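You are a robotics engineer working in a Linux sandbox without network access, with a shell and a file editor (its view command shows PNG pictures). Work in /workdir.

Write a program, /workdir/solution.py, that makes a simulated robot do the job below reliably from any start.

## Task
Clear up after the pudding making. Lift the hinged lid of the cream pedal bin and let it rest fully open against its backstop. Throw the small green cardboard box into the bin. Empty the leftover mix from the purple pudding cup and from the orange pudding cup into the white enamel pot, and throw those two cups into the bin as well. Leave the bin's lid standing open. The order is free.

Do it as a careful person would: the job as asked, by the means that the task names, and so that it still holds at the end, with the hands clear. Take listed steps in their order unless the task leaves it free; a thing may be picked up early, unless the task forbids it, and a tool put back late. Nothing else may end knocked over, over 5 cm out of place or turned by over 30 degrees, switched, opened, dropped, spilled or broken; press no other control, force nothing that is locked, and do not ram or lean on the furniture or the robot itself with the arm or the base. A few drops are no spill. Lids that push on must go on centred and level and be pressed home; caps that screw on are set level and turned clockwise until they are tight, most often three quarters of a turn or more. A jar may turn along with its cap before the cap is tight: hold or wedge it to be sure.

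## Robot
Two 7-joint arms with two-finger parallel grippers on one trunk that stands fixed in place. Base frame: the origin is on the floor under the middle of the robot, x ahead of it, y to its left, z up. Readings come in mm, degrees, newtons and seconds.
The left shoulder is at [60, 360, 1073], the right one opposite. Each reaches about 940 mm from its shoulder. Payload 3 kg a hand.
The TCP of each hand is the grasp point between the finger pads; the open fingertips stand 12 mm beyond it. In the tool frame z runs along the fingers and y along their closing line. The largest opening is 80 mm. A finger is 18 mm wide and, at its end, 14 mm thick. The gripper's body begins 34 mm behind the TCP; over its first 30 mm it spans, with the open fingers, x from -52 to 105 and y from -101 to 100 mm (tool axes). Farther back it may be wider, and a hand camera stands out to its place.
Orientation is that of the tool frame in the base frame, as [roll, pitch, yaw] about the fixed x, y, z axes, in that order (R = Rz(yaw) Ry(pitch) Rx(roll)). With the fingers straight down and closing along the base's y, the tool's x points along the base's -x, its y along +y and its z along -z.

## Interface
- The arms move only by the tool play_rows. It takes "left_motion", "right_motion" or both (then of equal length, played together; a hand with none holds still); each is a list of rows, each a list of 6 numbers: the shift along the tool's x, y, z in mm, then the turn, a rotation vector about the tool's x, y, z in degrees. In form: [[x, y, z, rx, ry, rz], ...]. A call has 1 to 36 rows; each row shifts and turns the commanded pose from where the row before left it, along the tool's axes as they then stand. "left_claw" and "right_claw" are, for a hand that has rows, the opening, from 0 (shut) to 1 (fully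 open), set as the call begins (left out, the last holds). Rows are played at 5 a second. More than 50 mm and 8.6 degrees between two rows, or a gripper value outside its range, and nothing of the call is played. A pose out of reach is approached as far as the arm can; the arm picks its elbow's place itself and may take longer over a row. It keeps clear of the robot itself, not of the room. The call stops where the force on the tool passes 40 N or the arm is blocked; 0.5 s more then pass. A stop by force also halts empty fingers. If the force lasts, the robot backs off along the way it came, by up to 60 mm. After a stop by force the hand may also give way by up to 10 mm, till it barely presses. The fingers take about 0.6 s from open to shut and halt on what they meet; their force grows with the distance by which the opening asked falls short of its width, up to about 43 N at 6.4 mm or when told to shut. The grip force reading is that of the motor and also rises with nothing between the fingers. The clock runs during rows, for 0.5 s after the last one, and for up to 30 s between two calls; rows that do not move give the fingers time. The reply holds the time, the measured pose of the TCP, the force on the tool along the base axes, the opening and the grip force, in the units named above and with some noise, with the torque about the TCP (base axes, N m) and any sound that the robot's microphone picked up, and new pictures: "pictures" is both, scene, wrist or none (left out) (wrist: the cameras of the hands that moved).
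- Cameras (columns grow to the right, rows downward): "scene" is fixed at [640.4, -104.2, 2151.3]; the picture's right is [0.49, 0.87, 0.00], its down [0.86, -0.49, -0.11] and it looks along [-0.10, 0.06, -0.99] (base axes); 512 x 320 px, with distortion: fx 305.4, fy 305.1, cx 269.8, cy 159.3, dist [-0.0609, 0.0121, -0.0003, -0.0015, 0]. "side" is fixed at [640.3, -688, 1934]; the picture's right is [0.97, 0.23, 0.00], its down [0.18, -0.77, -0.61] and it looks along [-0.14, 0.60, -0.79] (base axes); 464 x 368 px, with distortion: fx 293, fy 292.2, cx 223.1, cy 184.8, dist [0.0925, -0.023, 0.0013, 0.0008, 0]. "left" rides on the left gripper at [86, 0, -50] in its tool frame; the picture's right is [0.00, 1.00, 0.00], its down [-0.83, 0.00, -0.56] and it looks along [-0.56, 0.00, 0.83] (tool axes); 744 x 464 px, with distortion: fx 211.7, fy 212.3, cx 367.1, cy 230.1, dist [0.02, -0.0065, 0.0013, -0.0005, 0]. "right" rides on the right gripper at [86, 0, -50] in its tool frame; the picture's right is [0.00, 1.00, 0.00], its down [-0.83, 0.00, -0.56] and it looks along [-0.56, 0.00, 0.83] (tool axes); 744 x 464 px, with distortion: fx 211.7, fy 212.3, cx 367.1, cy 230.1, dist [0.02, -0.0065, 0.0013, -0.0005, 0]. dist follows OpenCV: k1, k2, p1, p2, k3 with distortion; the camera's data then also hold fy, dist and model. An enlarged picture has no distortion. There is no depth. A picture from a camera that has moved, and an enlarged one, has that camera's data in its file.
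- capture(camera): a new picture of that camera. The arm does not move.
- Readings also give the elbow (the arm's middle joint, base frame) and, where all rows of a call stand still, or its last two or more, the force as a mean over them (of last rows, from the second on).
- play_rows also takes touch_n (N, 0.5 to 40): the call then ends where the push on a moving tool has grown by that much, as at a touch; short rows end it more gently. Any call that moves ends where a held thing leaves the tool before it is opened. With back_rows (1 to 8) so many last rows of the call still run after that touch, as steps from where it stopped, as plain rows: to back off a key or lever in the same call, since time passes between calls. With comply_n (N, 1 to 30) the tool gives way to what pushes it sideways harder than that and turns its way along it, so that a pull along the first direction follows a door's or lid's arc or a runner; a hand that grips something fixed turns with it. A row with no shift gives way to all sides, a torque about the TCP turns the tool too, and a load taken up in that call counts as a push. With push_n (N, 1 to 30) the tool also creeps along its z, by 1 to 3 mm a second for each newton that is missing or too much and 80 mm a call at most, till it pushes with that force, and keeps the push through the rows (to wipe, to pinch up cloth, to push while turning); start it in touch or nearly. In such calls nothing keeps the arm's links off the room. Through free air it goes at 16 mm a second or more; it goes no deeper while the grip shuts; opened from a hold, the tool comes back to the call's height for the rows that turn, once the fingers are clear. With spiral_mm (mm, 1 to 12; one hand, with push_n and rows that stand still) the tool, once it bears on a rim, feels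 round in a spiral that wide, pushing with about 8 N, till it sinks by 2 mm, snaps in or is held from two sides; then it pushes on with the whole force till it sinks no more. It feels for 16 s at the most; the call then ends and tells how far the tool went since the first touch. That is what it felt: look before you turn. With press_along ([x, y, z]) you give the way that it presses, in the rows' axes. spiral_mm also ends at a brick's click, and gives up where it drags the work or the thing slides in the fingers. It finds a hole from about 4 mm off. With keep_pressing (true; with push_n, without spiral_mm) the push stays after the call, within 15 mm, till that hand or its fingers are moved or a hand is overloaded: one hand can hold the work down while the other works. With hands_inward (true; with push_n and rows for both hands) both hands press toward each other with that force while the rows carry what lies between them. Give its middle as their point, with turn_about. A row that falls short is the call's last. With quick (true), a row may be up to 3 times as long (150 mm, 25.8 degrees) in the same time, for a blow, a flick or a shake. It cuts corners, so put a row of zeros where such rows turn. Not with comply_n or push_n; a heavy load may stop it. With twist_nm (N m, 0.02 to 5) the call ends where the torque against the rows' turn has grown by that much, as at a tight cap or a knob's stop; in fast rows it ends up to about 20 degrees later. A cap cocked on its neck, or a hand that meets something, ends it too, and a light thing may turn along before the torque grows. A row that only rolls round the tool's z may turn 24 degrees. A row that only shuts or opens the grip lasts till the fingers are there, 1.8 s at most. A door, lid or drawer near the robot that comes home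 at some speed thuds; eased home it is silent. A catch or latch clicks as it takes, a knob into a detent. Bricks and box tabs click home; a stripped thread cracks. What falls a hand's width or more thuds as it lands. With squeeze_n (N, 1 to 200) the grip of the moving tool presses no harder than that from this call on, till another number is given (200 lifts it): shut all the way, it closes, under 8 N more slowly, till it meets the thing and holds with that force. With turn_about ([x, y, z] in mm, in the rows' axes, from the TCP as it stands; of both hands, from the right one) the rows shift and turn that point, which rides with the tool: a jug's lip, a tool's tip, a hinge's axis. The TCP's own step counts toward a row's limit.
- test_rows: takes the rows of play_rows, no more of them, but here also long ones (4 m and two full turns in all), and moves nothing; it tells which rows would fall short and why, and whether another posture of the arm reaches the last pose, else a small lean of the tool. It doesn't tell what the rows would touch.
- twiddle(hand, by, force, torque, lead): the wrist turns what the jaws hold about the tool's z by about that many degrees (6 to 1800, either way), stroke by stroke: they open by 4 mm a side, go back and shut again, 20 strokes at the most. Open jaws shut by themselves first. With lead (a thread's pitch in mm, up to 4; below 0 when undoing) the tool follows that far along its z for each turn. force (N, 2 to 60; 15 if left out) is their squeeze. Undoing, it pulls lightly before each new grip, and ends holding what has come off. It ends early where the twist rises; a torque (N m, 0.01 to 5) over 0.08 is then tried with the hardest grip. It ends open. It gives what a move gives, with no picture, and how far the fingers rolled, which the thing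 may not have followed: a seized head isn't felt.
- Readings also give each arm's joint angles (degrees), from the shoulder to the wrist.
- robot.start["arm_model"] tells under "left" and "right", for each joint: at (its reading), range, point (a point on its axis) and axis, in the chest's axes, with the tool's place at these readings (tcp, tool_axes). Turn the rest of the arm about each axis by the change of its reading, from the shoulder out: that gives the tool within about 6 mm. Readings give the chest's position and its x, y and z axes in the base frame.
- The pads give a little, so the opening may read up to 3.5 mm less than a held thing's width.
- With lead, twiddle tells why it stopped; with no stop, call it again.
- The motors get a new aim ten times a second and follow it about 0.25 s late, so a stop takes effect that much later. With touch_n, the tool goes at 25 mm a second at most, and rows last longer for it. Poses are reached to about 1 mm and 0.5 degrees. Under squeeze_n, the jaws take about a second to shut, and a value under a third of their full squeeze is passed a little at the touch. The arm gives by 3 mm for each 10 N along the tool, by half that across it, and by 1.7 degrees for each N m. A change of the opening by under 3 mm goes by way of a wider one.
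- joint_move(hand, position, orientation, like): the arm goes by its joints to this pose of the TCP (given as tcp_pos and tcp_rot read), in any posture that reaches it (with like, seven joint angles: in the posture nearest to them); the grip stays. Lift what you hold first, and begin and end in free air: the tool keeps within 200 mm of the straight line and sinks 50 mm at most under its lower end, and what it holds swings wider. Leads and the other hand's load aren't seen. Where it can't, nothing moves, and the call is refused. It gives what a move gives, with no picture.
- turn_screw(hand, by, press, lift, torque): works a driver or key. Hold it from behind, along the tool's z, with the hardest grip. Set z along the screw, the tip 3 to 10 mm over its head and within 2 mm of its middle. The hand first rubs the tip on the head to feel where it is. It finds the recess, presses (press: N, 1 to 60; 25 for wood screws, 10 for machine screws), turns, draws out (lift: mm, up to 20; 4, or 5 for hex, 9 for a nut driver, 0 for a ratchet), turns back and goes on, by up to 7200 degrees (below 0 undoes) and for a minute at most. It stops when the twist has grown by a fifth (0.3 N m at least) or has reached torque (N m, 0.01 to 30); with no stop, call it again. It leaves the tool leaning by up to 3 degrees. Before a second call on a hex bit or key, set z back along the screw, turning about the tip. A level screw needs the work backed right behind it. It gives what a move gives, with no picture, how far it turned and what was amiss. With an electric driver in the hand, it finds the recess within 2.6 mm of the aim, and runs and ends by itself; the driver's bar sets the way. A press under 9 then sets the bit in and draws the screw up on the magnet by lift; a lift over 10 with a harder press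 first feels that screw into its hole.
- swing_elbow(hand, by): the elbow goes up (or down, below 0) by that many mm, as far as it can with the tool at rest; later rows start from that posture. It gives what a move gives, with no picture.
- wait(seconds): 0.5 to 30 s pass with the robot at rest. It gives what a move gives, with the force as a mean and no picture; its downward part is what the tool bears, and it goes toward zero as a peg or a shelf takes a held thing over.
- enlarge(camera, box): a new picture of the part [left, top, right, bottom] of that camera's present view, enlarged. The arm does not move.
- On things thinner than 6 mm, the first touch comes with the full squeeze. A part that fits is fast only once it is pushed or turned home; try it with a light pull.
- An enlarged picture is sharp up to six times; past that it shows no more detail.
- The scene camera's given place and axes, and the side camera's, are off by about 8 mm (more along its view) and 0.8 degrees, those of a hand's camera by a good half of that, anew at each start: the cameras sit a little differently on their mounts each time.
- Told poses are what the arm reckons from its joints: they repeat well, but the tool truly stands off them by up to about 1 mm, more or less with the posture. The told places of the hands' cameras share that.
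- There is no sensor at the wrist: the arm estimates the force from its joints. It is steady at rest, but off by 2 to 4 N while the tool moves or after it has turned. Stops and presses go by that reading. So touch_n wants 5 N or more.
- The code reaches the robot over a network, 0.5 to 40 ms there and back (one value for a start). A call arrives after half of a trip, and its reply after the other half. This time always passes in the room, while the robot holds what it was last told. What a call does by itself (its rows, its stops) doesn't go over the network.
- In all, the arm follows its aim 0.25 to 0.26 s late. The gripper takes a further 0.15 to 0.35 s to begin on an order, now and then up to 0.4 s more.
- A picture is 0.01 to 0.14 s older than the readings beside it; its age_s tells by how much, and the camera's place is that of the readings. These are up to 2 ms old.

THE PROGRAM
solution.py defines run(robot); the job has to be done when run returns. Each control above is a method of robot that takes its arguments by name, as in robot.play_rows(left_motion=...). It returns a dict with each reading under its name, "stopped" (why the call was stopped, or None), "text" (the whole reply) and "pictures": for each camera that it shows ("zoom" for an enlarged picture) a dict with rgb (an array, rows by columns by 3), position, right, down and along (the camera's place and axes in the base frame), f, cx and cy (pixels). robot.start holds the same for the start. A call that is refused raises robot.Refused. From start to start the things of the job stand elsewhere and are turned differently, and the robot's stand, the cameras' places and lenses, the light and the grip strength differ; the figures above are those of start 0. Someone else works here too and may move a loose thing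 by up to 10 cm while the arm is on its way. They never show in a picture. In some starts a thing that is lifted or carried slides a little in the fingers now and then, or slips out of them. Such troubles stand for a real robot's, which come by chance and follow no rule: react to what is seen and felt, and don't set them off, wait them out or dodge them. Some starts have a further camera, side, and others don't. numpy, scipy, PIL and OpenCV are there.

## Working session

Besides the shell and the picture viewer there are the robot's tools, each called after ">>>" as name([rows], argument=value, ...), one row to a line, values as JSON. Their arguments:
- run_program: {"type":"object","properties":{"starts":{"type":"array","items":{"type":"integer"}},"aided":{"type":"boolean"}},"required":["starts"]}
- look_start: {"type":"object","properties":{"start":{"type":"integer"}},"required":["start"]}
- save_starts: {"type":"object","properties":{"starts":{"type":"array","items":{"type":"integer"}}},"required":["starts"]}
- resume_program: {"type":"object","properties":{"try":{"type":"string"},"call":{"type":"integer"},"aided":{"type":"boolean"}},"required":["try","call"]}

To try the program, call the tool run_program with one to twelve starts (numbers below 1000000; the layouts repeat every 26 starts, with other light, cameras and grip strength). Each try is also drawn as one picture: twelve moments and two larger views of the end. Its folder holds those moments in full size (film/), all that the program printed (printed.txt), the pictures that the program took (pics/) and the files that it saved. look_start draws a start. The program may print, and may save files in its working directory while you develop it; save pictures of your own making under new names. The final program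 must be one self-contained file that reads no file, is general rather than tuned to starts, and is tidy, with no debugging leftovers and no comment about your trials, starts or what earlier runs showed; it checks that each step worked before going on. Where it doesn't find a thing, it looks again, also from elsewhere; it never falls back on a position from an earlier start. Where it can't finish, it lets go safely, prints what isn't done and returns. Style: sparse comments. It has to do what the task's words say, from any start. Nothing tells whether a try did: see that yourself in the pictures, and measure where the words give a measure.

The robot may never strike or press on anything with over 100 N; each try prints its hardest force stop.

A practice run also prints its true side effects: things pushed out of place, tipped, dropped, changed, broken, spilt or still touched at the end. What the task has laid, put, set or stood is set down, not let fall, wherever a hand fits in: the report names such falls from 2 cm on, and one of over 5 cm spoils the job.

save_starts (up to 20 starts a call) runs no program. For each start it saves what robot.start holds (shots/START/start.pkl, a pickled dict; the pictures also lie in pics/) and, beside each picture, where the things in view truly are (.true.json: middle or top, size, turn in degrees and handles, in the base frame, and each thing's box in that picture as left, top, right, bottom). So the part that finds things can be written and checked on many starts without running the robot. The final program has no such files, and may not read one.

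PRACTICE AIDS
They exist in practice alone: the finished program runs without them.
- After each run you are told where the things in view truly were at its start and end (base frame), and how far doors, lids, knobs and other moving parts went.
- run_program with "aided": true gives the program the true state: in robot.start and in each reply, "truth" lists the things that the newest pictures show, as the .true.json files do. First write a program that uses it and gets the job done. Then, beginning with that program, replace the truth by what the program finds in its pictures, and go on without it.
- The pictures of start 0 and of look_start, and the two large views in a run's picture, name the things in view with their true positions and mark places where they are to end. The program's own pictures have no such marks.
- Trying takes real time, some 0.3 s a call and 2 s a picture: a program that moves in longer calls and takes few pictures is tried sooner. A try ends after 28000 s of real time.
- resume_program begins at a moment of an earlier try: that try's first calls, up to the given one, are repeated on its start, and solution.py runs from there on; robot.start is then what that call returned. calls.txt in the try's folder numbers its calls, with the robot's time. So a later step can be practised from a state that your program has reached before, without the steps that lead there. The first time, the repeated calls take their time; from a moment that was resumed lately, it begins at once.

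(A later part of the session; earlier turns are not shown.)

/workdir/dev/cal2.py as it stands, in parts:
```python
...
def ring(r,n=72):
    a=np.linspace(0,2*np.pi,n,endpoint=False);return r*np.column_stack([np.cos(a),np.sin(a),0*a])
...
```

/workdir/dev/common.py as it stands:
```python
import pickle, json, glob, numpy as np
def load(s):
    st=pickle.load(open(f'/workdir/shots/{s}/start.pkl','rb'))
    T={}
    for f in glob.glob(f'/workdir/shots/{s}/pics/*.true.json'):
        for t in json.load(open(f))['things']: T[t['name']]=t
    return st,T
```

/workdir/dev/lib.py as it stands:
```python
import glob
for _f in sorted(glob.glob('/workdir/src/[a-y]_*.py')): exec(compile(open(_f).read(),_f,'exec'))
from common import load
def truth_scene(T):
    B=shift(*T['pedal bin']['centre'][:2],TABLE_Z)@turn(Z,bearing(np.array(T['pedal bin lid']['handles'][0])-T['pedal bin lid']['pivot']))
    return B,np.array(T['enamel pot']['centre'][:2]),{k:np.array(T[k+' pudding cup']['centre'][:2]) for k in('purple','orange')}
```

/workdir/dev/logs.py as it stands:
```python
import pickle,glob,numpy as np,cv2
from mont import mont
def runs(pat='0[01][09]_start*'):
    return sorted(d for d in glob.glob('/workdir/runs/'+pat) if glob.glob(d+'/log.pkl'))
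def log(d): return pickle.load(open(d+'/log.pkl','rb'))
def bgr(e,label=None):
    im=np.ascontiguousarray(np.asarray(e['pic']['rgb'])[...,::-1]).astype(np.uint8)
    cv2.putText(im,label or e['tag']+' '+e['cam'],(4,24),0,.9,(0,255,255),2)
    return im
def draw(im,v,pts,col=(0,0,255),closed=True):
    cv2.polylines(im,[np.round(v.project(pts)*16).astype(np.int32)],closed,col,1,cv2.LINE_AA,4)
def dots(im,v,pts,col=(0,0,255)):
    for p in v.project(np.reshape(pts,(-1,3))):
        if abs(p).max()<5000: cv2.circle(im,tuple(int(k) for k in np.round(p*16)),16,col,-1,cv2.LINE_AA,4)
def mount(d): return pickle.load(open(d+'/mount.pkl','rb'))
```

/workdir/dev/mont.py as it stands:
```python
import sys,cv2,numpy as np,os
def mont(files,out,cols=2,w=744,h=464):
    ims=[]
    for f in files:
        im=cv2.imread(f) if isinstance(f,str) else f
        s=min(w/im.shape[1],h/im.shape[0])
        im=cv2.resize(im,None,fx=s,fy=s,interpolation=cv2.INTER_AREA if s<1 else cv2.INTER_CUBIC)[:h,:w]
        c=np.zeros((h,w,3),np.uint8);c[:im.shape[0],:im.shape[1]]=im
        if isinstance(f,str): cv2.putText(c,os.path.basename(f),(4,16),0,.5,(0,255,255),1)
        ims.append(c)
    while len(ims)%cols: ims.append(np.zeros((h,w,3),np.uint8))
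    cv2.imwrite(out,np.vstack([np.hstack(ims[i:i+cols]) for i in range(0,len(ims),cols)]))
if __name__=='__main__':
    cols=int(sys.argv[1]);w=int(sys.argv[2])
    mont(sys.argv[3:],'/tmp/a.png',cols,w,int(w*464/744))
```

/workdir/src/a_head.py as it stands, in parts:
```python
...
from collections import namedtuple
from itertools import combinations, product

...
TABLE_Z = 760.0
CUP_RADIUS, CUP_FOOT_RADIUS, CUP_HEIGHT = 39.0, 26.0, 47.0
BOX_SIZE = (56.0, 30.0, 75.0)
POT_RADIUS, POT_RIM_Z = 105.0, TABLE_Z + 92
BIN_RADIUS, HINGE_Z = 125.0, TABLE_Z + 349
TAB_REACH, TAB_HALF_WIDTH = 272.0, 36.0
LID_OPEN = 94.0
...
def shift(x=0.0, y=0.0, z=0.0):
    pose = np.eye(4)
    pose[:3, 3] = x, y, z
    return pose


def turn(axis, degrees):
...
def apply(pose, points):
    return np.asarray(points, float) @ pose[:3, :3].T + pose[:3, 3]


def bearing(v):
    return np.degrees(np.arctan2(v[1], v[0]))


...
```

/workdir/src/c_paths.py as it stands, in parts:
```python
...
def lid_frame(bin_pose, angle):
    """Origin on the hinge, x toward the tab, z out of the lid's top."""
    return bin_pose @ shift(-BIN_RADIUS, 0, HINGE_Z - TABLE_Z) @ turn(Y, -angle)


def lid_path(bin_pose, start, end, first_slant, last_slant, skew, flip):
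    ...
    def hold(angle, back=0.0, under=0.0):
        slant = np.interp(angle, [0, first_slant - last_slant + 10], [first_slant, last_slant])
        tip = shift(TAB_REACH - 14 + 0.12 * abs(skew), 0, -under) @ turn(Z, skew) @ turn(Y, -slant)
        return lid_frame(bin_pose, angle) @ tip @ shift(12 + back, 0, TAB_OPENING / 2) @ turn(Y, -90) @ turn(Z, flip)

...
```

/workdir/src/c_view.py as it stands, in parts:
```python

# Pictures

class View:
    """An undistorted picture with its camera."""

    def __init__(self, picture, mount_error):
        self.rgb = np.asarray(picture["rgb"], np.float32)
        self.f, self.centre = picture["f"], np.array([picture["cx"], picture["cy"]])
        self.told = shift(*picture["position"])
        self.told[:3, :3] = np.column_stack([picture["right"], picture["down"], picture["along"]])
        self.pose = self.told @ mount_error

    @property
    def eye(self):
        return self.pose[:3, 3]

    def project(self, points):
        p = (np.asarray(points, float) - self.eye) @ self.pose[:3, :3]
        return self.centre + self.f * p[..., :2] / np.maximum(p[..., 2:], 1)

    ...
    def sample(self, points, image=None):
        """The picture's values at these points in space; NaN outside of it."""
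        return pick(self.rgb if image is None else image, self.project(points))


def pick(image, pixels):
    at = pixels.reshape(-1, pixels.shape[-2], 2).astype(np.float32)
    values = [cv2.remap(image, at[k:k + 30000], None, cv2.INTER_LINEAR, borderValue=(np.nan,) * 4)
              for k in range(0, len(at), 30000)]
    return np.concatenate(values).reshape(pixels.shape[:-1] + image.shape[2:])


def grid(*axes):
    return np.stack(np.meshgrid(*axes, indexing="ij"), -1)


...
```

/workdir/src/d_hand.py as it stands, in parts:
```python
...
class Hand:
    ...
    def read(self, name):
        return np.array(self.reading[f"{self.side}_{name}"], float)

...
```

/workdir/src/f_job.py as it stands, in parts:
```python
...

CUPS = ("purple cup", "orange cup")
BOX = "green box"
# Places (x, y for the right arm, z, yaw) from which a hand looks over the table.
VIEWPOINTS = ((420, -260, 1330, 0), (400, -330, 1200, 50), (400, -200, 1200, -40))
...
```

View /tmp/a.png

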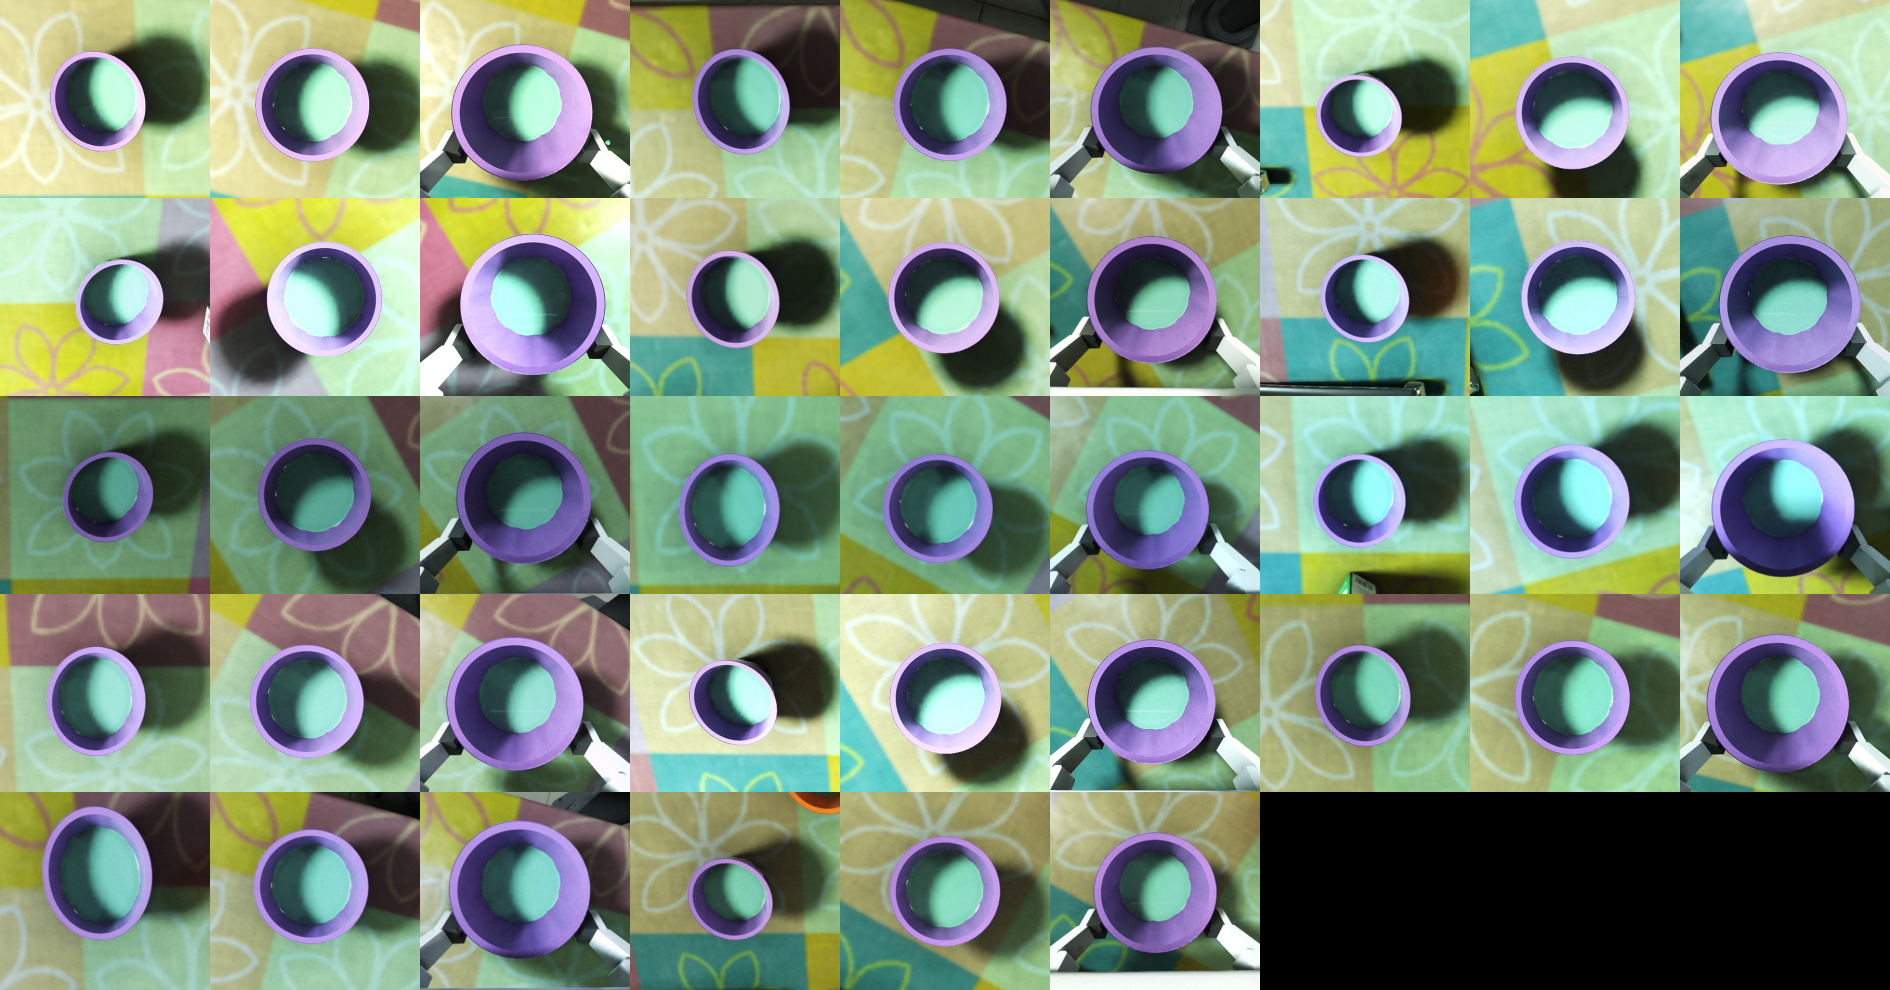

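```bash
cd /workdir/dev && cat >> lib.py <<'EOF'
def tbin(T): 
    l=T['pedal bin lid'];d=np.array(l['handles'][0])-l['pivot']
    return shift(*T['pedal bin']['centre'][:2],760)@turn(Z,bearing(d))
def tpot(T): return shift(*T['enamel pot']['centre'][:2],760)@turn(Z,T['enamel pot']['yaw']+180)@shift(-24)
EOF
python3 -c "
from cal2 import *
ims=[]
d='/workdir/runs/010_start3'
L=log(d);M=mount(d);T=L[8]['truth'];B=tbin(T);P=tpot(T)
for i in (1,3,5,8,10,[k for k,e in enumerate(L) if e['tag']=='over pot'][0]):
    e=L[i];v=View(e['pic'],M[e['cam']]);im=bgr(e)
    for r,z,c in((125,0,(0,0,255)),(125,20,(0,255,0)),(125,335,(0,0,255)),(125,345,(0,255,0)),(125,360,(255,0,0))): dots(im,v,apply(B,ring(r,48)+[0,0,z]),c)
    for r,z,c in((105,92,(0,0,255)),(90,30,(255,0,0))): dots(im,v,apply(P,ring(r,48)+[0,0,z]),c)
    dots(im,v,apply(P,grid([115,130,145],[-40,-20,0,20,40],[78])),(0,255,255))
    F=lid_frame(B,94 if i>=10 else 0)
    dots(im,v,apply(F,grid([250,261,272],[-36,-18,0,18,36],[3])),(0,255,255))
    if i>=10: dots(im,v,apply(F,ring(125,48)+[125,0,0]),(0,255,255))
    dots(im,v,apply(B,grid([130,150,170],[-35,0,35],[44])),(255,0,255))
    ims.append(im)
mont(ims,'/tmp/a.png',2,980,610)
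"
```

```text
(no output)
```

View /tmp/a.png

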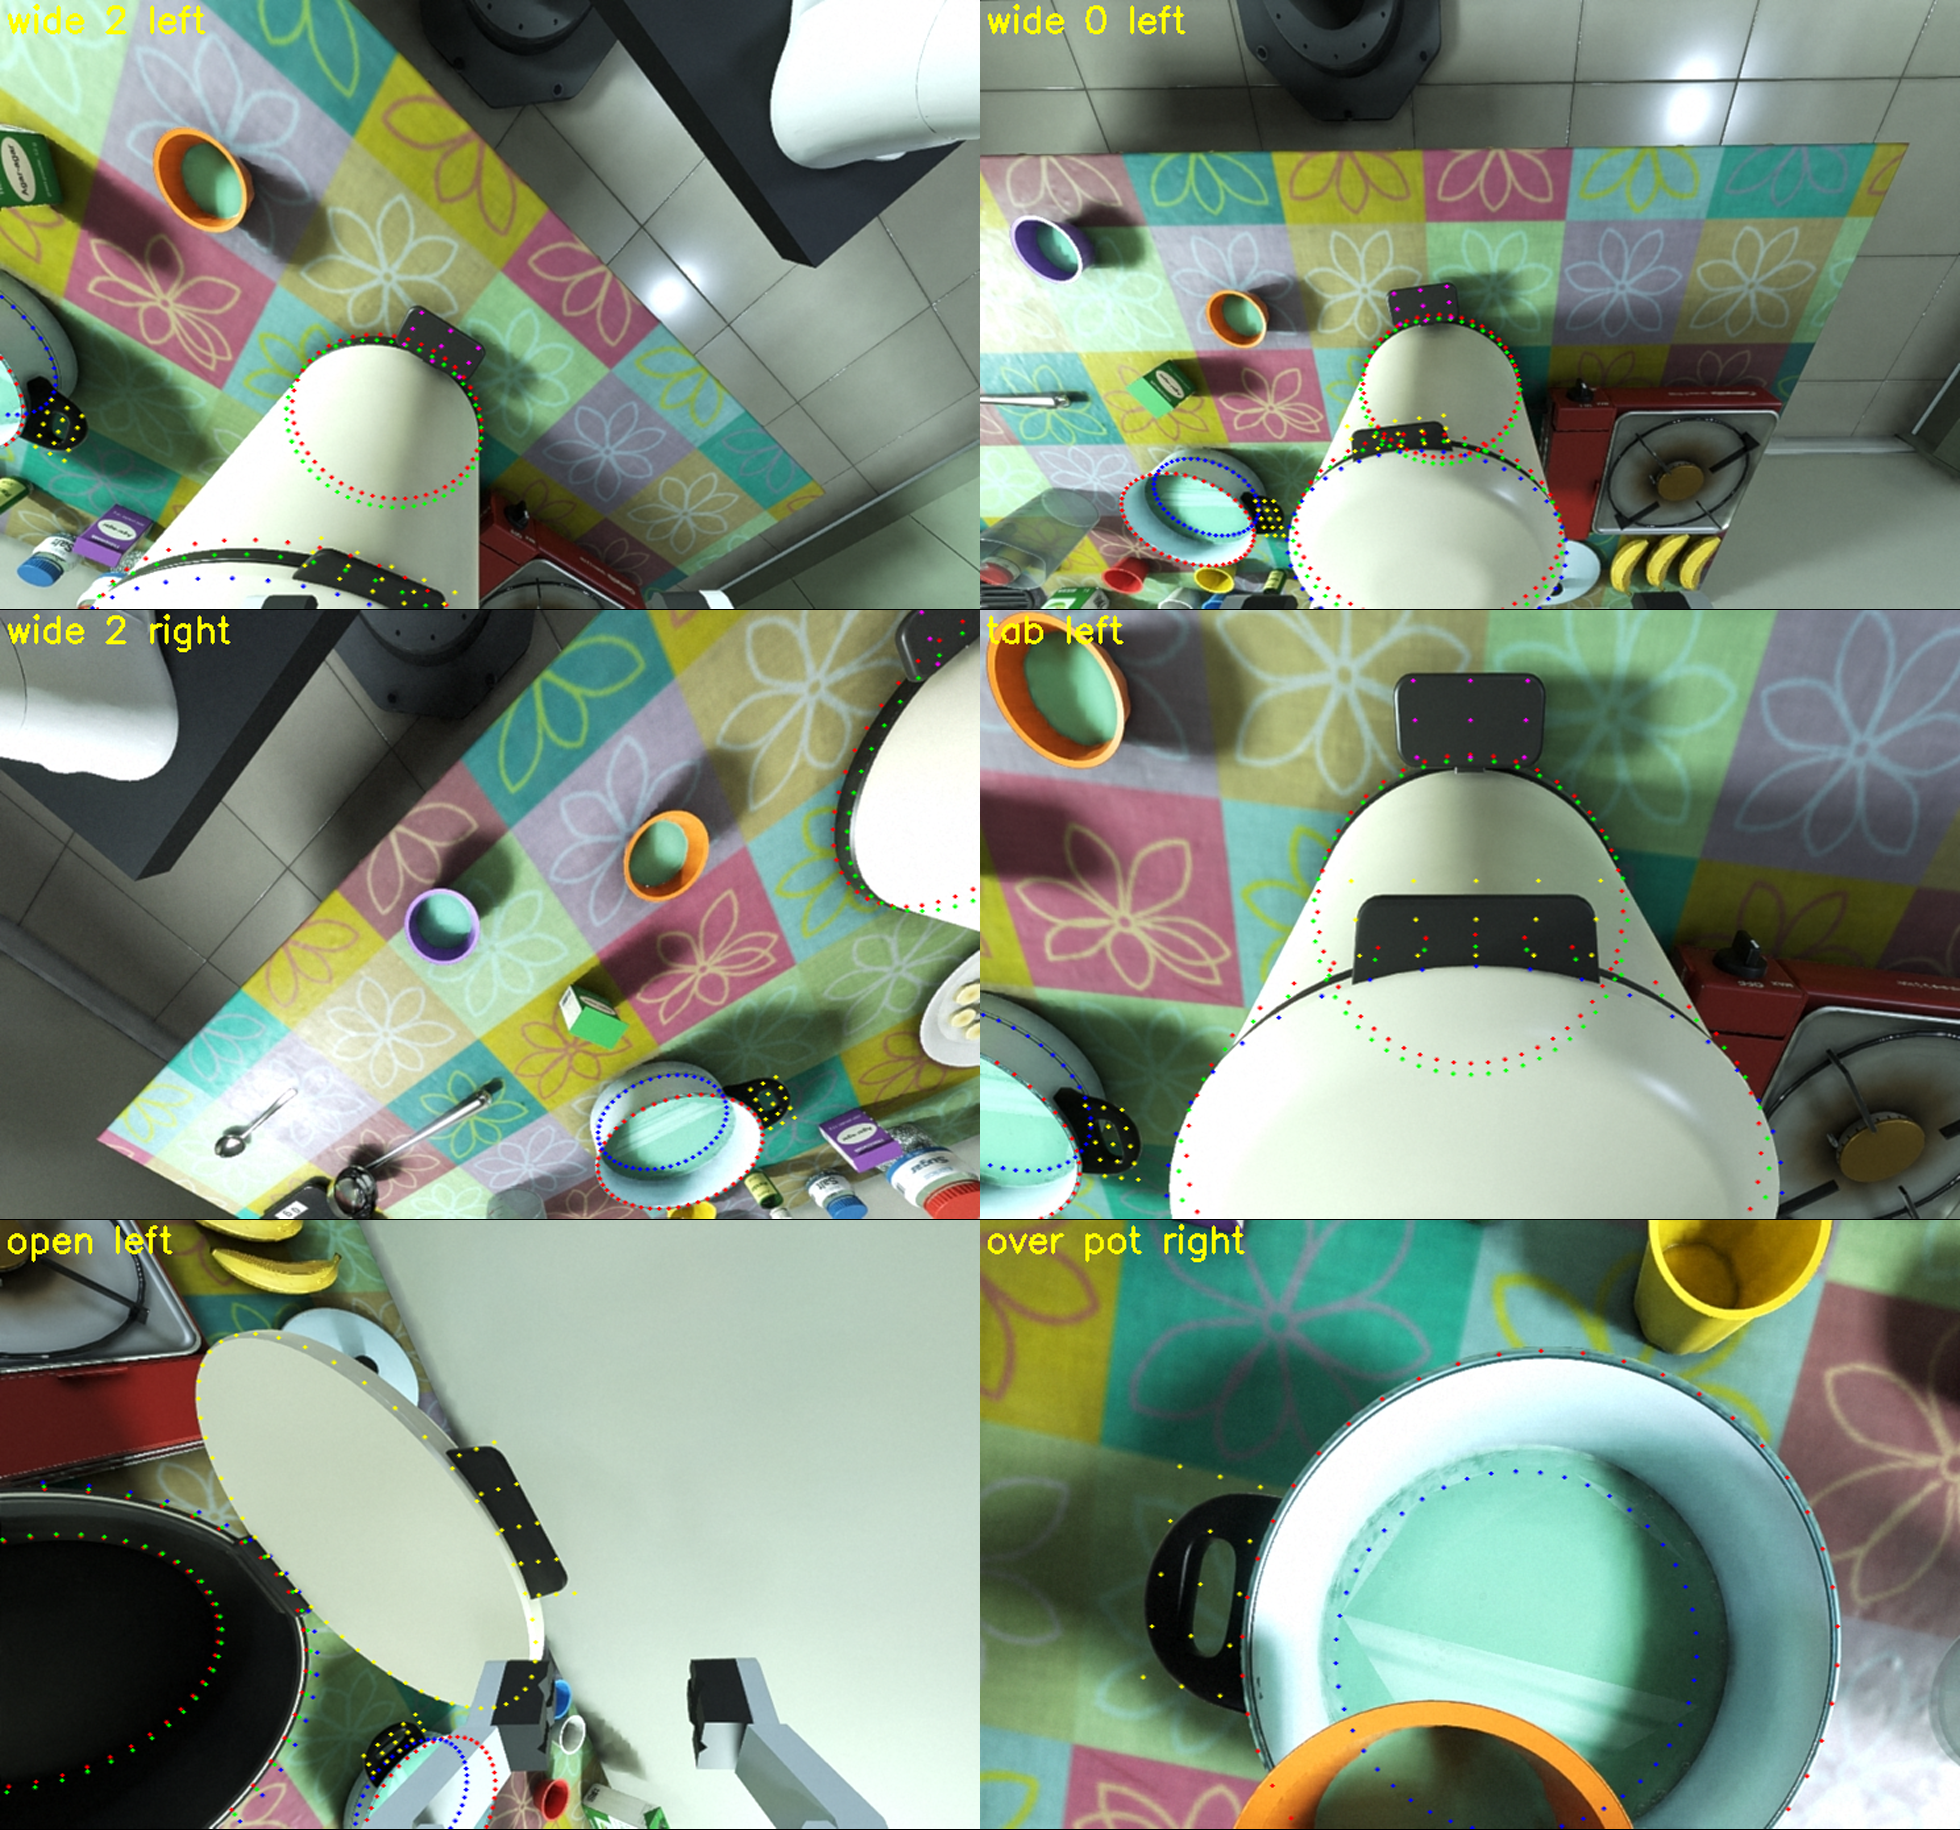

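```bash
cd /workdir && python3 - <<'EOF'
s=open('src/c_view.py').read()
s=s.replace('''# Pictures

class View:''','''# Pictures

PURPLE, ORANGE, BOX = "purple cup", "orange cup", "green box"
# For each colour: the hues over which it fades in and out, and the saturation that the cloth stays under.
TINTS = {PURPLE: ((222, 238, 300, 315), 0.14), ORANGE: ((7, 14, 42, 52), 0.45), BOX: ((105, 118, 148, 160), 0.5),
         "mix": ((125, 140, 182, 195), 0.12)}


class View:''')
s=s.replace('''        self.pose = self.told @ mount_error
''','''        self.pose = self.told @ mount_error
        self.tint, self.edges = cache(self.tint), cache(self.edges)
''')
s=s.replace('''

def pick(image''','''
    def tint(self, name):
        """How strongly each pixel shows a colour; over 1 on a thing of that colour."""
        hues, usual = TINTS[name]
        hue, saturation, value = cv2.split(cv2.cvtColor(cv2.GaussianBlur(self.rgb, None, 0.8), cv2.COLOR_RGB2HSV))
        return np.interp(hue, hues, (0, 1, 1, 0)).astype(np.float32) * saturation / usual * np.minimum(value / 40, 1)

    def edges(self, spread):
        """The doubled angle of the edge nearest to each pixel, as a vector that fades with the edge."""
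        image = cv2.GaussianBlur(np.sqrt(self.rgb + 8), None, 0.8)
        dx, dy = (cv2.Sobel(image, -1, k, 1 - k, scale=1 / 8) for k in (1, 0))
        tensor = np.stack([(dx * dx - dy * dy).sum(2), (2 * dx * dy).sum(2), (dx * dx + dy * dy).sum(2)], -1)
        tensor = cv2.GaussianBlur(tensor / np.sqrt(tensor[..., 2:] + 0.04), None, spread)
        return tensor[..., :2] / (tensor[..., 2:] + 0.3 / (spread + 1))

    def alignment(self, lines, slack):
        """For each piece of these lines in space, how well an edge within slack mm runs along it (up to 1)."""
        distance = np.linalg.norm(lines.reshape(-1, 3).mean(0) - self.eye)
        spread = 1.4 ** round(np.log(np.clip(0.5 * slack * self.f / distance, 0.7, 12)) / np.log(1.4))
        pixels = self.project(lines)
        dx, dy = np.moveaxis(np.diff(pixels, axis=-2), -1, 0)
        edge = pick(self.edges(spread), (pixels[..., 1:, :] + pixels[..., :-1, :]) / 2)
        return np.nan_to_num(((dy * dy - dx * dx) * edge[..., 0] - 2 * dx * dy * edge[..., 1]) / (dx * dx + dy * dy + 1e-6))


def pick(image''')
open('src/c_view.py','w').write(s)
s=open('src/a_head.py').read()
s=s.replace('from itertools','from functools import cache\nfrom itertools')
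open('src/a_head.py','w').write(s)
s=open('src/f_job.py').read()
s=s.replace('CUPS = ("purple cup", "orange cup")\nBOX = "green box"\n','CUPS = (PURPLE, ORANGE)\n')
open('src/f_job.py','w').write(s)
EOF
cat > src/cc_find.py <<'EOF'


# Finding things. A spot is (x, y, yaw) on the table; a score rates many spots at once.

def circle(radius, z, count=48, start=-180, end=180):
    angles = np.radians(np.linspace(start, end, count + 1, axis=-1))
    return np.stack([radius * np.cos(angles), radius * np.sin(angles), z + 0 * angles], -1)


def polyline(corners, count):
    return np.concatenate([np.linspace(a, b, count, endpoint=False) for a, b in zip(corners, corners[1:])]
                          + [corners[-1:]])


def spot_pose(spot):
    return shift(spot[0], spot[1], TABLE_Z) @ turn(Z, spot[2])


def stand(spots, points):
    """A thing's points, with the thing standing at each of the spots."""
    x, y, z = np.moveaxis(np.asarray(points, float), -1, 0)
    cos, sin = np.cos(np.radians(spots[:, 2:])), np.sin(np.radians(spots[:, 2:]))
    return np.stack([spots[:, :1] + cos * x - sin * y, spots[:, 1:2] + sin * x + cos * y, TABLE_Z + z + 0 * cos], -1)


def search(score, middle, reach, step, finest=0.4):
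    """The best spot within reach of the middle, from ever finer grids."""
    best, step = np.array(middle, float), np.array(step, float)
    counts = np.ceil(np.array(reach) / np.maximum(step, 1e-9))
    while step[0] > finest:
        spots = best + step * grid(*(np.arange(-n, n + 1) for n in counts)).reshape(-1, 3)
        scores = [score(part, step[0]) for part in np.array_split(spots, len(spots) // 3000 + 1)]
        best = spots[np.argmax(np.concatenate(scores))]
        step, counts = step / 2, 3 * np.sign(counts)
    return best, score(best[None], 2)[0]


def brightness(view, points):
    return view.sample(points).mean(-1)


def ramp(values, low, high):
    return np.nan_to_num(np.clip((values - low) / (high - low), 0, 1))


def bin_score(view, spots, slack):
    """Edges along the bin's top, and round the part of its wall that faces the camera."""
    toward = view.eye[:2] - spots[:, :2]
    facing = np.column_stack([spots[:, :2], bearing(toward.T)])
    half = np.degrees(np.arccos(np.minimum(BIN_RADIUS / np.linalg.norm(toward, axis=1), 0.99)))
    foot = circle(BIN_RADIUS - 3, 22, 20, -half, half)
    rise = np.linspace(0, 320, 13)[:, None] * Z
    wall = np.concatenate([foot[:, :1] + rise[::-1], foot[:, 1:-1], foot[:, -1:] + rise], 1)
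    top = circle(BIN_RADIUS - 1, HINGE_Z - TABLE_Z)
    return sum(view.alignment(stand(facing, line), slack).mean(1) for line in (wall, top)) / 2


def tab_score(view, spots, slack):
    """A dark tab on the pale lid, and a dark pedal under it, with edges round them."""
    lid = np.nanmean(brightness(view, stand(spots, circle(105, 365, 6, -30, 30))), 1, keepdims=True)
    total = 0
    for near, far, half, z, weight in ((122, TAB_REACH - BIN_RADIUS, TAB_HALF_WIDTH, 352, 0.7), (130, 174, 46, 42, 0.3)):
        outline = polyline([(near, -half, z), (far, -half, z), (far, 0, z), (far, half, z), (near, half, z)], 5)
        face = grid([near + 9, far - 5], np.linspace(5 - half, half - 5, 7), [z]).reshape(-1, 3)
        dark = ramp(brightness(view, stand(spots, face)) / lid, 0.6, 0.35).mean(1)
        total = total + weight * dark * (1 + view.alignment(stand(spots, outline), slack).mean(1)) / 2
    return total


def pot_score(view, spots, slack):
    """An edge round the pot's rim, with mix inside."""
    mix = ramp(view.sample(stand(spots, circle(45, 55, 15)), view.tint("mix")), 0.2, 1).mean(1)
    return view.alignment(stand(spots, circle(POT_RADIUS - 1, POT_RIM_Z - TABLE_Z, 64)), slack).mean(1) * (1 + 2 * mix) / 3


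def handle_score(view, spots, slack):
    handle = np.vstack([circle(113, 78, 6, -18, 18), circle(138, 78, 4, -9, 9)])
    return -np.nan_to_num(np.log(brightness(view, stand(spots, handle)) + 5), nan=4).mean(1)


def tint_step(view, name, inside, outside):
    """The share of an outline that has the thing's colour inside and less of it outside."""
    within, beyond = (view.sample(points, view.tint(name)) for points in (inside, outside))
    return (ramp(within, 0.15, 0.8) * ramp((within - beyond) / (within + 0.3), 0, 0.4)).mean(1)


def cup_score(name, view, spots, slack):
    rims = [circle(CUP_RADIUS - 0.5 + side * (0.5 + 0.8 * slack), CUP_HEIGHT, 60) for side in (-1, 1)]
    return tint_step(view, name, *(stand(spots, rim) for rim in rims))


def box_score(view, spots, slack):
    corners = np.array([(1, 1, 0), (0, 1, 0), (-1, 1, 0), (-1, -1, 0), (0, -1, 0), (1, -1, 0), (1, 1, 0)])
    tops = [stand(spots, polyline(corners * (np.array(BOX_SIZE) / 2 + grow) + BOX_SIZE[2] * Z, 8))
            for grow in (-0.5 - 0.8 * slack, 0.5 + 0.8 * slack, -8, 0)]
    green = ramp(view.sample(tops[2], view.tint(BOX)), 0.6, 1).mean(1)
    return green * (tint_step(view, BOX, *tops[:2]) + view.alignment(tops[3], slack).mean(1)) / 2


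def over(views, score):
    return lambda spots, slack: np.mean([score(view, spots, slack) for view in views], 0)
EOF
cd dev && cat > tfind.py <<'EOF'
from lib import *
from logs import *
from functools import partial
import time,sys,warnings
warnings.simplefilter('ignore')
np.set_printoptions(precision=1,suppress=True,linewidth=200,sign='+',floatmode='fixed')
def sp(P): return np.array([*P[:2,3],bearing(P[:,0])])
def err(a,b,m=360): d=a-b;d[2]=(d[2]+m/2)%m-m/2;return d
if __name__=='__main__':
  for d in runs(*sys.argv[1:]):
    L=log(d);M=mount(d);T=L[8]['truth'];B=sp(tbin(T));P=sp(tpot(T))
    V=[View(e['pic'],M[e['cam']]) for e in L]
    t=time.time()
    b,s=search(over([V[0],V[4],V[3]],bin_score),(620,150,0),(220,300,0),(12,12,0),2)
    y,s2=search(over([V[0],V[4],V[3]],tab_score),b,(0,0,180),(6,0,3),2)
    f,s3=search(lambda p,k:bin_score(V[8],p,k)+tab_score(V[8],p,k),y,(12,12,12),(4,4,2))
    t1=time.time()
    p,s4=search(over([V[4],V[7]],pot_score),(750,-200,0),(300,400,0),(10,10,0),2)
    h,s5=search(over([V[4],V[7],V[5]],handle_score),p,(0,0,180),(1,0,5),.6)
    print(d[-8:],'bin',err(y,B),f'{s:.2f} {s2:.2f}',err(f,B),f'{s3:.2f}','pot',err(h,P),f'{s4:.2f} t {t1-t:.1f} {time.time()-t1:.1f}')
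EOF
python3 tfind.py
```

```text
Traceback (most recent call last):
  File "/workdir/dev/tfind.py", line 14, in <module>
    b,s=search(over([V[0],V[4],V[3]],bin_score),(620,150,0),(220,300,0),(12,12,0),2)
        ^^^^^^
NameError: name 'search' is not defined
```

```bash
cd /workdir && mv src/cc_find.py src/c_wfind.py && cd dev && python3 tfind.py
```

```text
9_start1 bin [+3.0 +1.0 +0.1] 0.67 0.76 [+3.5 +2.5 +0.4] 1.31 pot [  -2.0   -0.7 +123.0] 0.85 t 1.0 0.3
9_start4 bin [+0.0 -1.0 +0.0] 0.63 0.71 [+1.5 -0.5 -0.2] 1.32 pot [  +1.6   +1.9 +179.0] 0.82 t 1.0 0.3
_start10 bin [+1.0 -1.0 +0.6] 0.67 0.68 [+2.5 -2.0 +0.9] 1.28 pot [-1.1 +0.1 +5.0] 0.84 t 1.1 0.2
_start11 bin [+1.0 +1.0 +1.1] 0.68 0.72 [+0.5 -1.5 +0.6] 1.34 pot [-3.4 -1.6 +4.0] 0.72 t 0.8 0.2
_start16 bin [-2.0 +1.0 -1.0] 0.68 0.62 [-0.5 -2.0 -0.0] 1.27 pot [  -0.5   +0.7 +117.0] 0.86 t 1.0 0.2
_start18 bin [+2.0 +2.0 +0.0] 0.64 0.78 [+2.5 +0.5 +0.0] 1.26 pot [-3.0 -1.9 +6.0] 0.83 t 1.0 0.3
0_start2 bin [+2.0 +3.0 +0.7] 0.68 0.74 [+1.0 +1.0 -0.1] 1.27 pot [  +0.3   +3.1 +127.0] 0.80 t 0.8 0.2
_start20 bin [+1.0 +0.0 -0.6] 0.68 0.78 [+2.0 +2.5 -0.1] 1.32 pot [ +0.3  +0.7 +86.0] 0.82 t 1.0 0.3
_start23 bin [+2.0 +0.0 +0.8] 0.70 0.67 [+1.0 -2.0 +0.3] 1.30 pot [+1.7 -1.4 +1.0] 0.85 t 1.0 0.3
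0_start3 bin [+2.0 -1.0 -0.6] 0.67 0.80 [+3.0 +0.5 -0.1] 1.33 pot [ +1.3  -1.5 +12.0] 0.80 t 1.0 0.2
0_start5 bin [+3.0 -1.0 -1.1] 0.58 0.75 [+2.5 +0.5 +0.2] 1.27 pot [ -1.9  -3.1 +15.0] 0.53 t 0.9 0.2
0_start6 bin [+1.0 +3.0 +0.3] 0.68 0.76 [+2.0 +2.5 -0.2] 1.30 pot [ -1.3  +1.1 +66.0] 0.80 t 1.0 0.3
0_start7 bin [-1.0 -2.0 -0.6] 0.70 0.65 [+1.5 -3.5 -0.1] 1.29 pot [-2.5 -2.4 +1.0] 0.80 t 0.9 0.2
0_start8 bin [+0.0 +1.0 -0.1] 0.67 0.68 [+1.5 -1.5 -0.1] 1.30 pot [  -0.0   +4.0 +137.0] 0.83 t 1.0 0.2
```

```bash
cd /workdir/dev && python3 -c "
from tfind import *
ims=[]
for d in runs()[:10]:
    L=log(d);M=mount(d);T=L[8]['truth'];P=tpot(T)
    for i in (0,4,7,5):
        v=View(L[i]['pic'],M[L[i]['cam']])
        im=np.nan_to_num(v.sample(apply(P,grid(np.arange(-180,180,1.5),np.arange(-180,180,1.5),[80])[:,:,0])))[...,::-1].astype(np.uint8);ims.append(im)
mont(ims,'/tmp/a.png',8,240,240)
"
```

```text
(no output)
```

View /tmp/a.png

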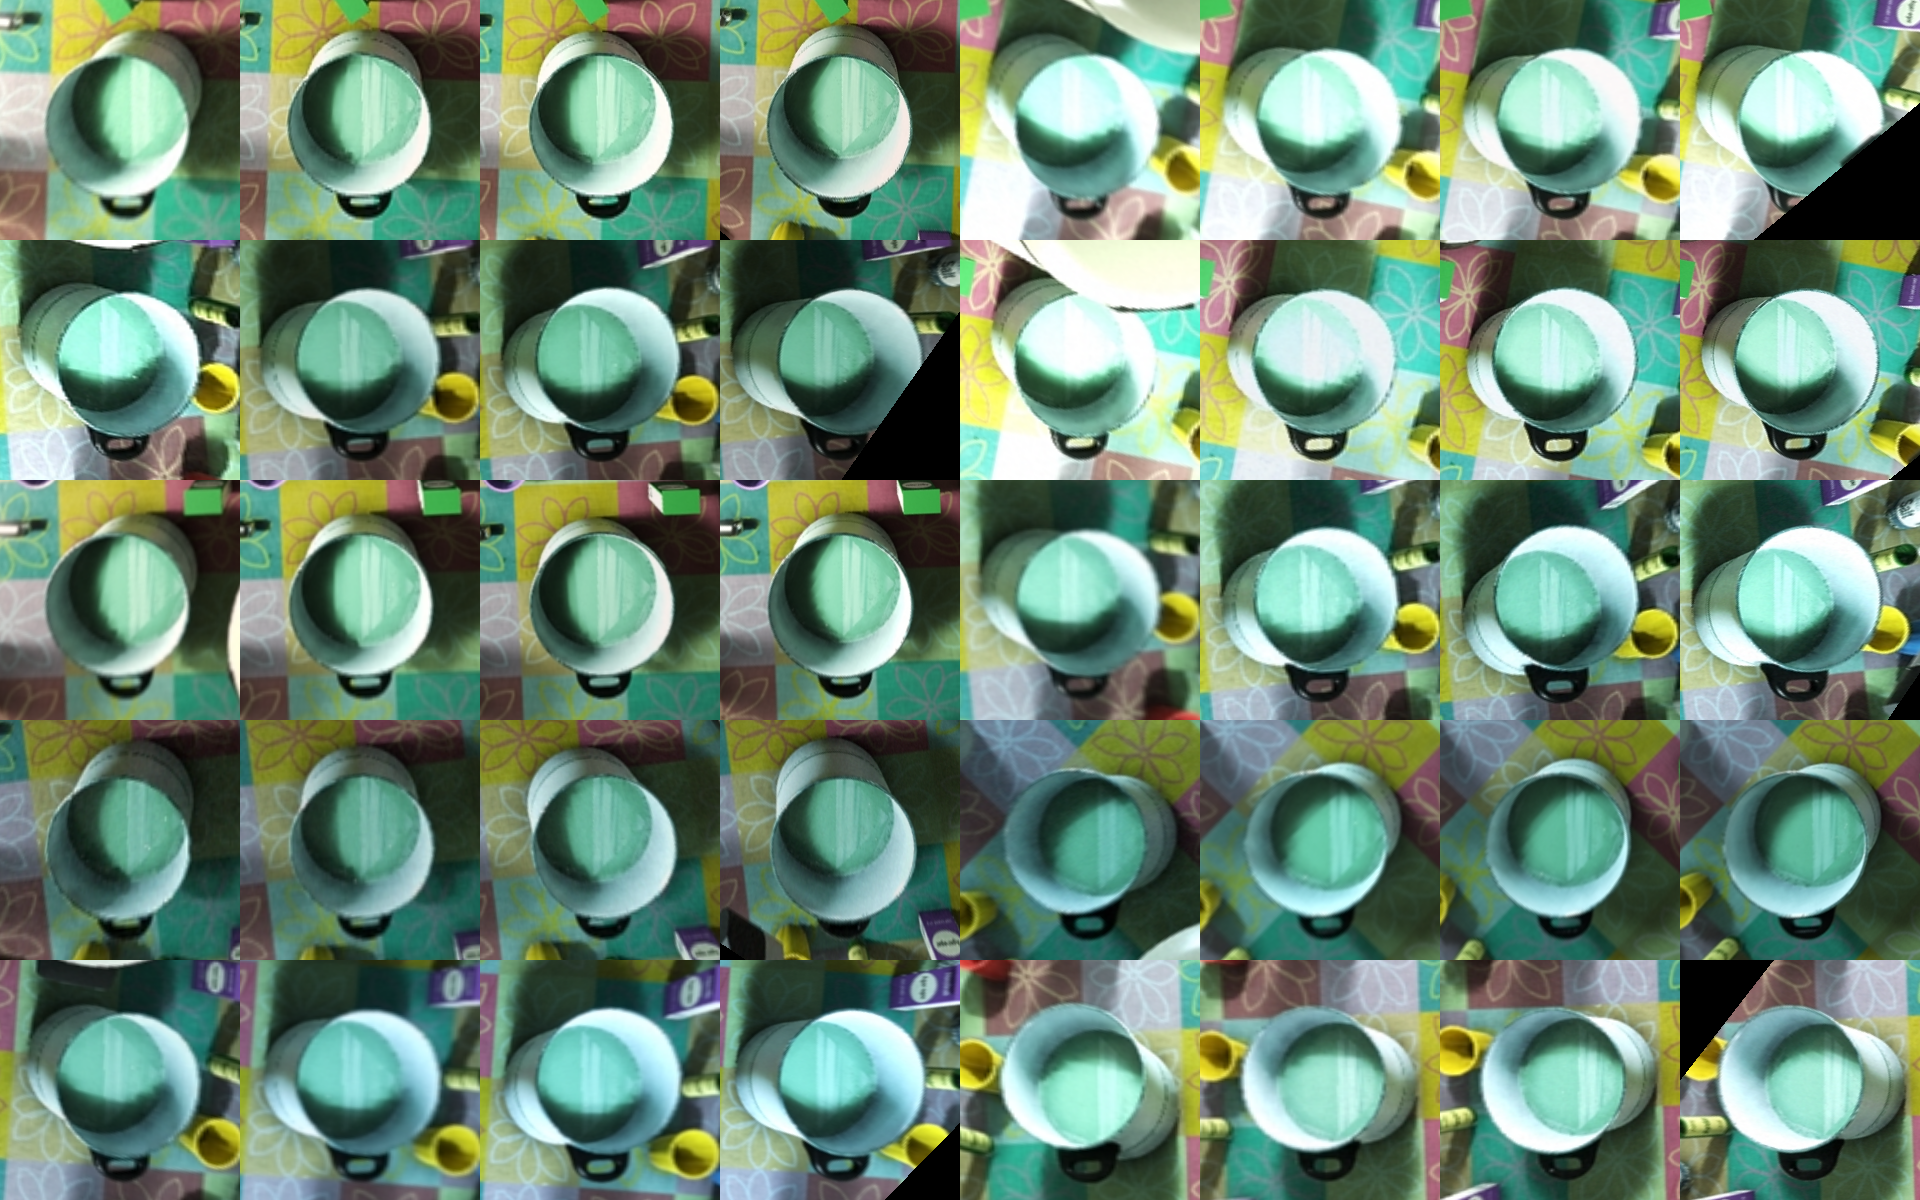

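```bash
cd /workdir && python3 - <<'EOF'
s=open('src/c_wfind.py').read()
a=s.index('def handle_score');b=s.index('def tint_step')
s=s[:a]+'''def handle_score(view, spots, slack):
    """How much darker than its surroundings the loop of the pot's handle is."""
    loop, around = (brightness(view, stand(spots, circle(radius, 67, 14, -90, 90) + 112 * X)) for radius in (34, 50))
    return ramp(around / (loop + 5), 1, 2).mean(1)


'''+s[b:]
open('src/c_wfind.py','w').write(s)
s=open('src/a_head.py').read()
s=s.replace('TAB_REACH, TAB_HALF_WIDTH = 272.0','TAB_REACH, TAB_HALF_WIDTH = 269.0')
open('src/a_head.py','w').write(s)
s=open('src/c_paths.py').read()
s=s.replace('TAB_REACH - 14','TAB_REACH - 12')
open('src/c_paths.py','w').write(s)
EOF
cd dev && python3 tfind.py && cat > tfind2.py <<'EOF'
from tfind import *
N={PURPLE:'purple pudding cup',ORANGE:'orange pudding cup',BOX:'empty agar box'}
E={}
for d in runs(*sys.argv[1:]):
    L=log(d);M=mount(d);s=d[-8:];t=time.time()
    for i,e in enumerate(L):
        for n in N:
            sc=box_score if n==BOX else partial(cup_score,n);T=(e['truth'] if i>8 else L[8]['truth'])[N[n]];tr=np.array([*T['centre'][:2],T['yaw'] if n==BOX else 0])
            if i in(4,7): v=View(e['pic'],M['right']);p,k=search(over([v],sc),(500,-200,0),(300,400,75*(n==BOX)),(7,7,30),2)
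            elif e['tag'].endswith(n) and e['tag'].split()[0] in('zoom','high','ready','low'): 
                v=View(e['pic'],M['right']);p,k=search(over([v],sc),tr+[11,17,13*(n==BOX)],(40,40,80*(n==BOX)),(5,5,20))
            else: continue
            E.setdefault((n,e['tag'][:6]),[]).append([*err(p,tr,180),100*k])
    print(round(time.time()-t,1),end=' ')
print()
for k in sorted(E): a=np.array(E[k]);print(k,len(a),'mean',a.mean(0),'max',abs(a[:,:3]).max(0),'low scores',np.sort(a[:,3])[:3])
EOF
python3 tfind2.py
```

```text
9_start1 bin [+3.0 +1.0 +0.1] 0.67 0.76 [+0.0 +1.5 -0.1] 1.40 pot [-2.0 -0.7 +3.0] 0.85 t 0.9 0.2
9_start4 bin [+0.0 -1.0 -1.5] 0.63 0.72 [-1.0 -0.5 -0.2] 1.32 pot [+1.6 +1.9 +4.0] 0.82 t 0.9 0.2
_start10 bin [+1.0 -1.0 +0.6] 0.67 0.67 [+1.5 +0.0 +0.6] 1.33 pot [-1.1 +0.1 +5.0] 0.84 t 0.9 0.2
_start11 bin [+1.0 +1.0 +1.1] 0.68 0.75 [+0.0 +0.0 +0.3] 1.35 pot [-3.4 -1.6 +4.0] 0.72 t 0.7 0.2
_start16 bin [-2.0 +1.0 +0.5] 0.68 0.72 [-1.0 +0.0 -0.0] 1.29 pot [-0.5 +0.7 +2.0] 0.86 t 0.8 0.2
_start18 bin [+2.0 +2.0 +0.0] 0.64 0.78 [-0.5 +0.5 -0.2] 1.40 pot [-3.0 -1.9 +6.0] 0.83 t 0.9 0.2
0_start2 bin [+2.0 +3.0 +0.7] 0.68 0.73 [-1.5 +1.0 -0.3] 1.39 pot [  +0.3   +3.1 +162.0] 0.80 t 0.8 0.2
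_start20 bin [+1.0 +0.0 -0.6] 0.68 0.80 [+0.0 +1.5 +0.1] 1.40 pot [+0.3 +0.7 +1.0] 0.82 t 0.9 0.2
_start23 bin [+2.0 +0.0 +0.8] 0.70 0.68 [+1.0 -2.0 +0.3] 1.43 pot [+1.7 -1.4 +6.0] 0.85 t 0.8 0.2
0_start3 bin [+2.0 -1.0 -0.6] 0.67 0.81 [+0.5 +0.0 -0.3] 1.42 pot [+1.3 -1.5 +2.0] 0.80 t 0.8 0.2
0_start5 bin [+3.0 -1.0 -1.1] 0.58 0.74 [-0.5 +0.0 -0.3] 1.32 pot [-1.9 -3.1 +0.0] 0.53 t 0.8 0.2
0_start6 bin [+1.0 +3.0 +0.3] 0.68 0.78 [-0.5 +2.0 -0.2] 1.42 pot [-1.3 +1.1 +6.0] 0.80 t 0.9 0.2
0_start7 bin [-1.0 -2.0 -0.6] 0.70 0.68 [+1.0 -1.5 +0.2] 1.33 pot [-2.5 -2.4 +6.0] 0.80 t 0.9 0.2
0_start8 bin [+0.0 +1.0 -0.1] 0.67 0.73 [+0.0 +0.0 -0.3] 1.36 pot [  -0.0   +4.0 +172.0] 0.83 t 0.9 0.2
2.5 2.4 2.4 2.1 2.2 2.3 2.5 2.3 2.0 1.8 1.8 2.2 2.7 2.7 
('green box', 'high g') 14 mean [ +0.8  +1.6  +0.3 +61.0] max [+8.5 +6.4 +2.0] low scores [+59.5 +60.0 +60.3]
('green box', 'low gr') 14 mean [ +1.0  +1.9  +0.3 +56.3] max [+9.8 +7.6 +2.0] low scores [+48.3 +49.9 +50.8]
('green box', 'ready ') 14 mean [ +0.6  +1.9  +0.3 +58.7] max [+9.1 +7.0 +2.0] low scores [+52.6 +53.5 +54.4]
('green box', 'wide 0') 14 mean [ -0.6  +1.2  -1.3 +64.6] max [+6.5 +5.0 +8.0] low scores [+54.7 +56.0 +56.8]
('green box', 'wide s') 14 mean [ -1.1  +1.2  -2.4 +64.2] max [+6.5 +5.0 +8.0] low scores [+54.8 +56.4 +56.6]
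('green box', 'zoom g') 14 mean [ +0.5  +1.0  -0.4 +59.9] max [+15.9 +18.6  +2.0] low scores [+50.0 +59.5 +59.5]
('orange cup', 'high o') 14 mean [ -0.4  +0.3  +0.0 +99.8] max [+1.5 +2.0 +0.0] low scores [ +97.9  +99.7 +100.0]
('orange cup', 'low or') 14 mean [ +0.5  -0.6  +0.0 +82.7] max [+2.9 +1.8 +0.0] low scores [+53.0 +59.6 +62.0]
('orange cup', 'ready ') 14 mean [ -0.3  -0.2  +0.0 +99.7] max [+1.5 +2.0 +0.0] low scores [ +97.7  +98.4 +100.0]
('orange cup', 'wide 0') 14 mean [ -1.9  +0.6  +0.0 +78.2] max [+5.0 +3.5 +0.0] low scores [+52.6 +54.0 +70.3]
('orange cup', 'wide s') 14 mean [ -3.6  +2.1  +0.0 +74.8] max [+6.0 +7.0 +0.0] low scores [+42.8 +49.2 +60.4]
('orange cup', 'zoom o') 34 mean [ +0.1  +0.5  +0.0 +96.4] max [+2.1 +3.2 +0.0] low scores [+79.0 +79.9 +83.2]
('purple cup', 'high p') 14 mean [ -0.6  +0.1  +0.0 +98.7] max [+1.5 +2.6 +0.0] low scores [ +83.6  +98.1 +100.0]
('purple cup', 'low pu') 14 mean [ +0.3  +0.3  +0.0 +74.9] max [+2.9 +3.9 +0.0] low scores [+54.1 +56.1 +56.4]
('purple cup', 'ready ') 14 mean [ -0.3  -0.1  +0.0 +97.6] max [+1.5 +2.6 +0.0] low scores [ +69.3  +96.9 +100.0]
('purple cup', 'wide 0') 14 mean [ -2.3  +2.1  +0.0 +92.7] max [+4.5 +5.5 +0.0] low scores [+75.4 +82.2 +84.3]
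('purple cup', 'wide s') 14 mean [ -4.3  +4.9  +0.0 +81.1] max [+7.5 +9.0 +0.0] low scores [+57.6 +65.8 +71.0]
('purple cup', 'zoom p') 36 mean [ -0.6  +1.3  +0.0 +99.1] max [+3.4 +4.5 +0.0] low scores [+78.4 +93.7 +94.9]
```

```bash
cd /workdir/dev && python3 -c "
from tfind import *
ims=[]
for d in runs()[:3]:
    L=log(d);M=mount(d)
    for e in L:
      if e['tag'] in('zoom green box','high green box','ready green box'):
        v=View(e['pic'],M['right']);t=e['truth']['empty agar box'];im=bgr(e)
        for z in (0,75): dots(im,v,stand(np.array([[*t['centre'][:2],t['yaw']]]),polyline([(28,15,z),(-28,15,z),(-28,-15,z),(28,-15,z),(28,15,z)],6)))
        ims.append(im[60:400,172:572])
mont(ims,'/tmp/a.png',3,500,425)
"
```

```text
(no output)
```

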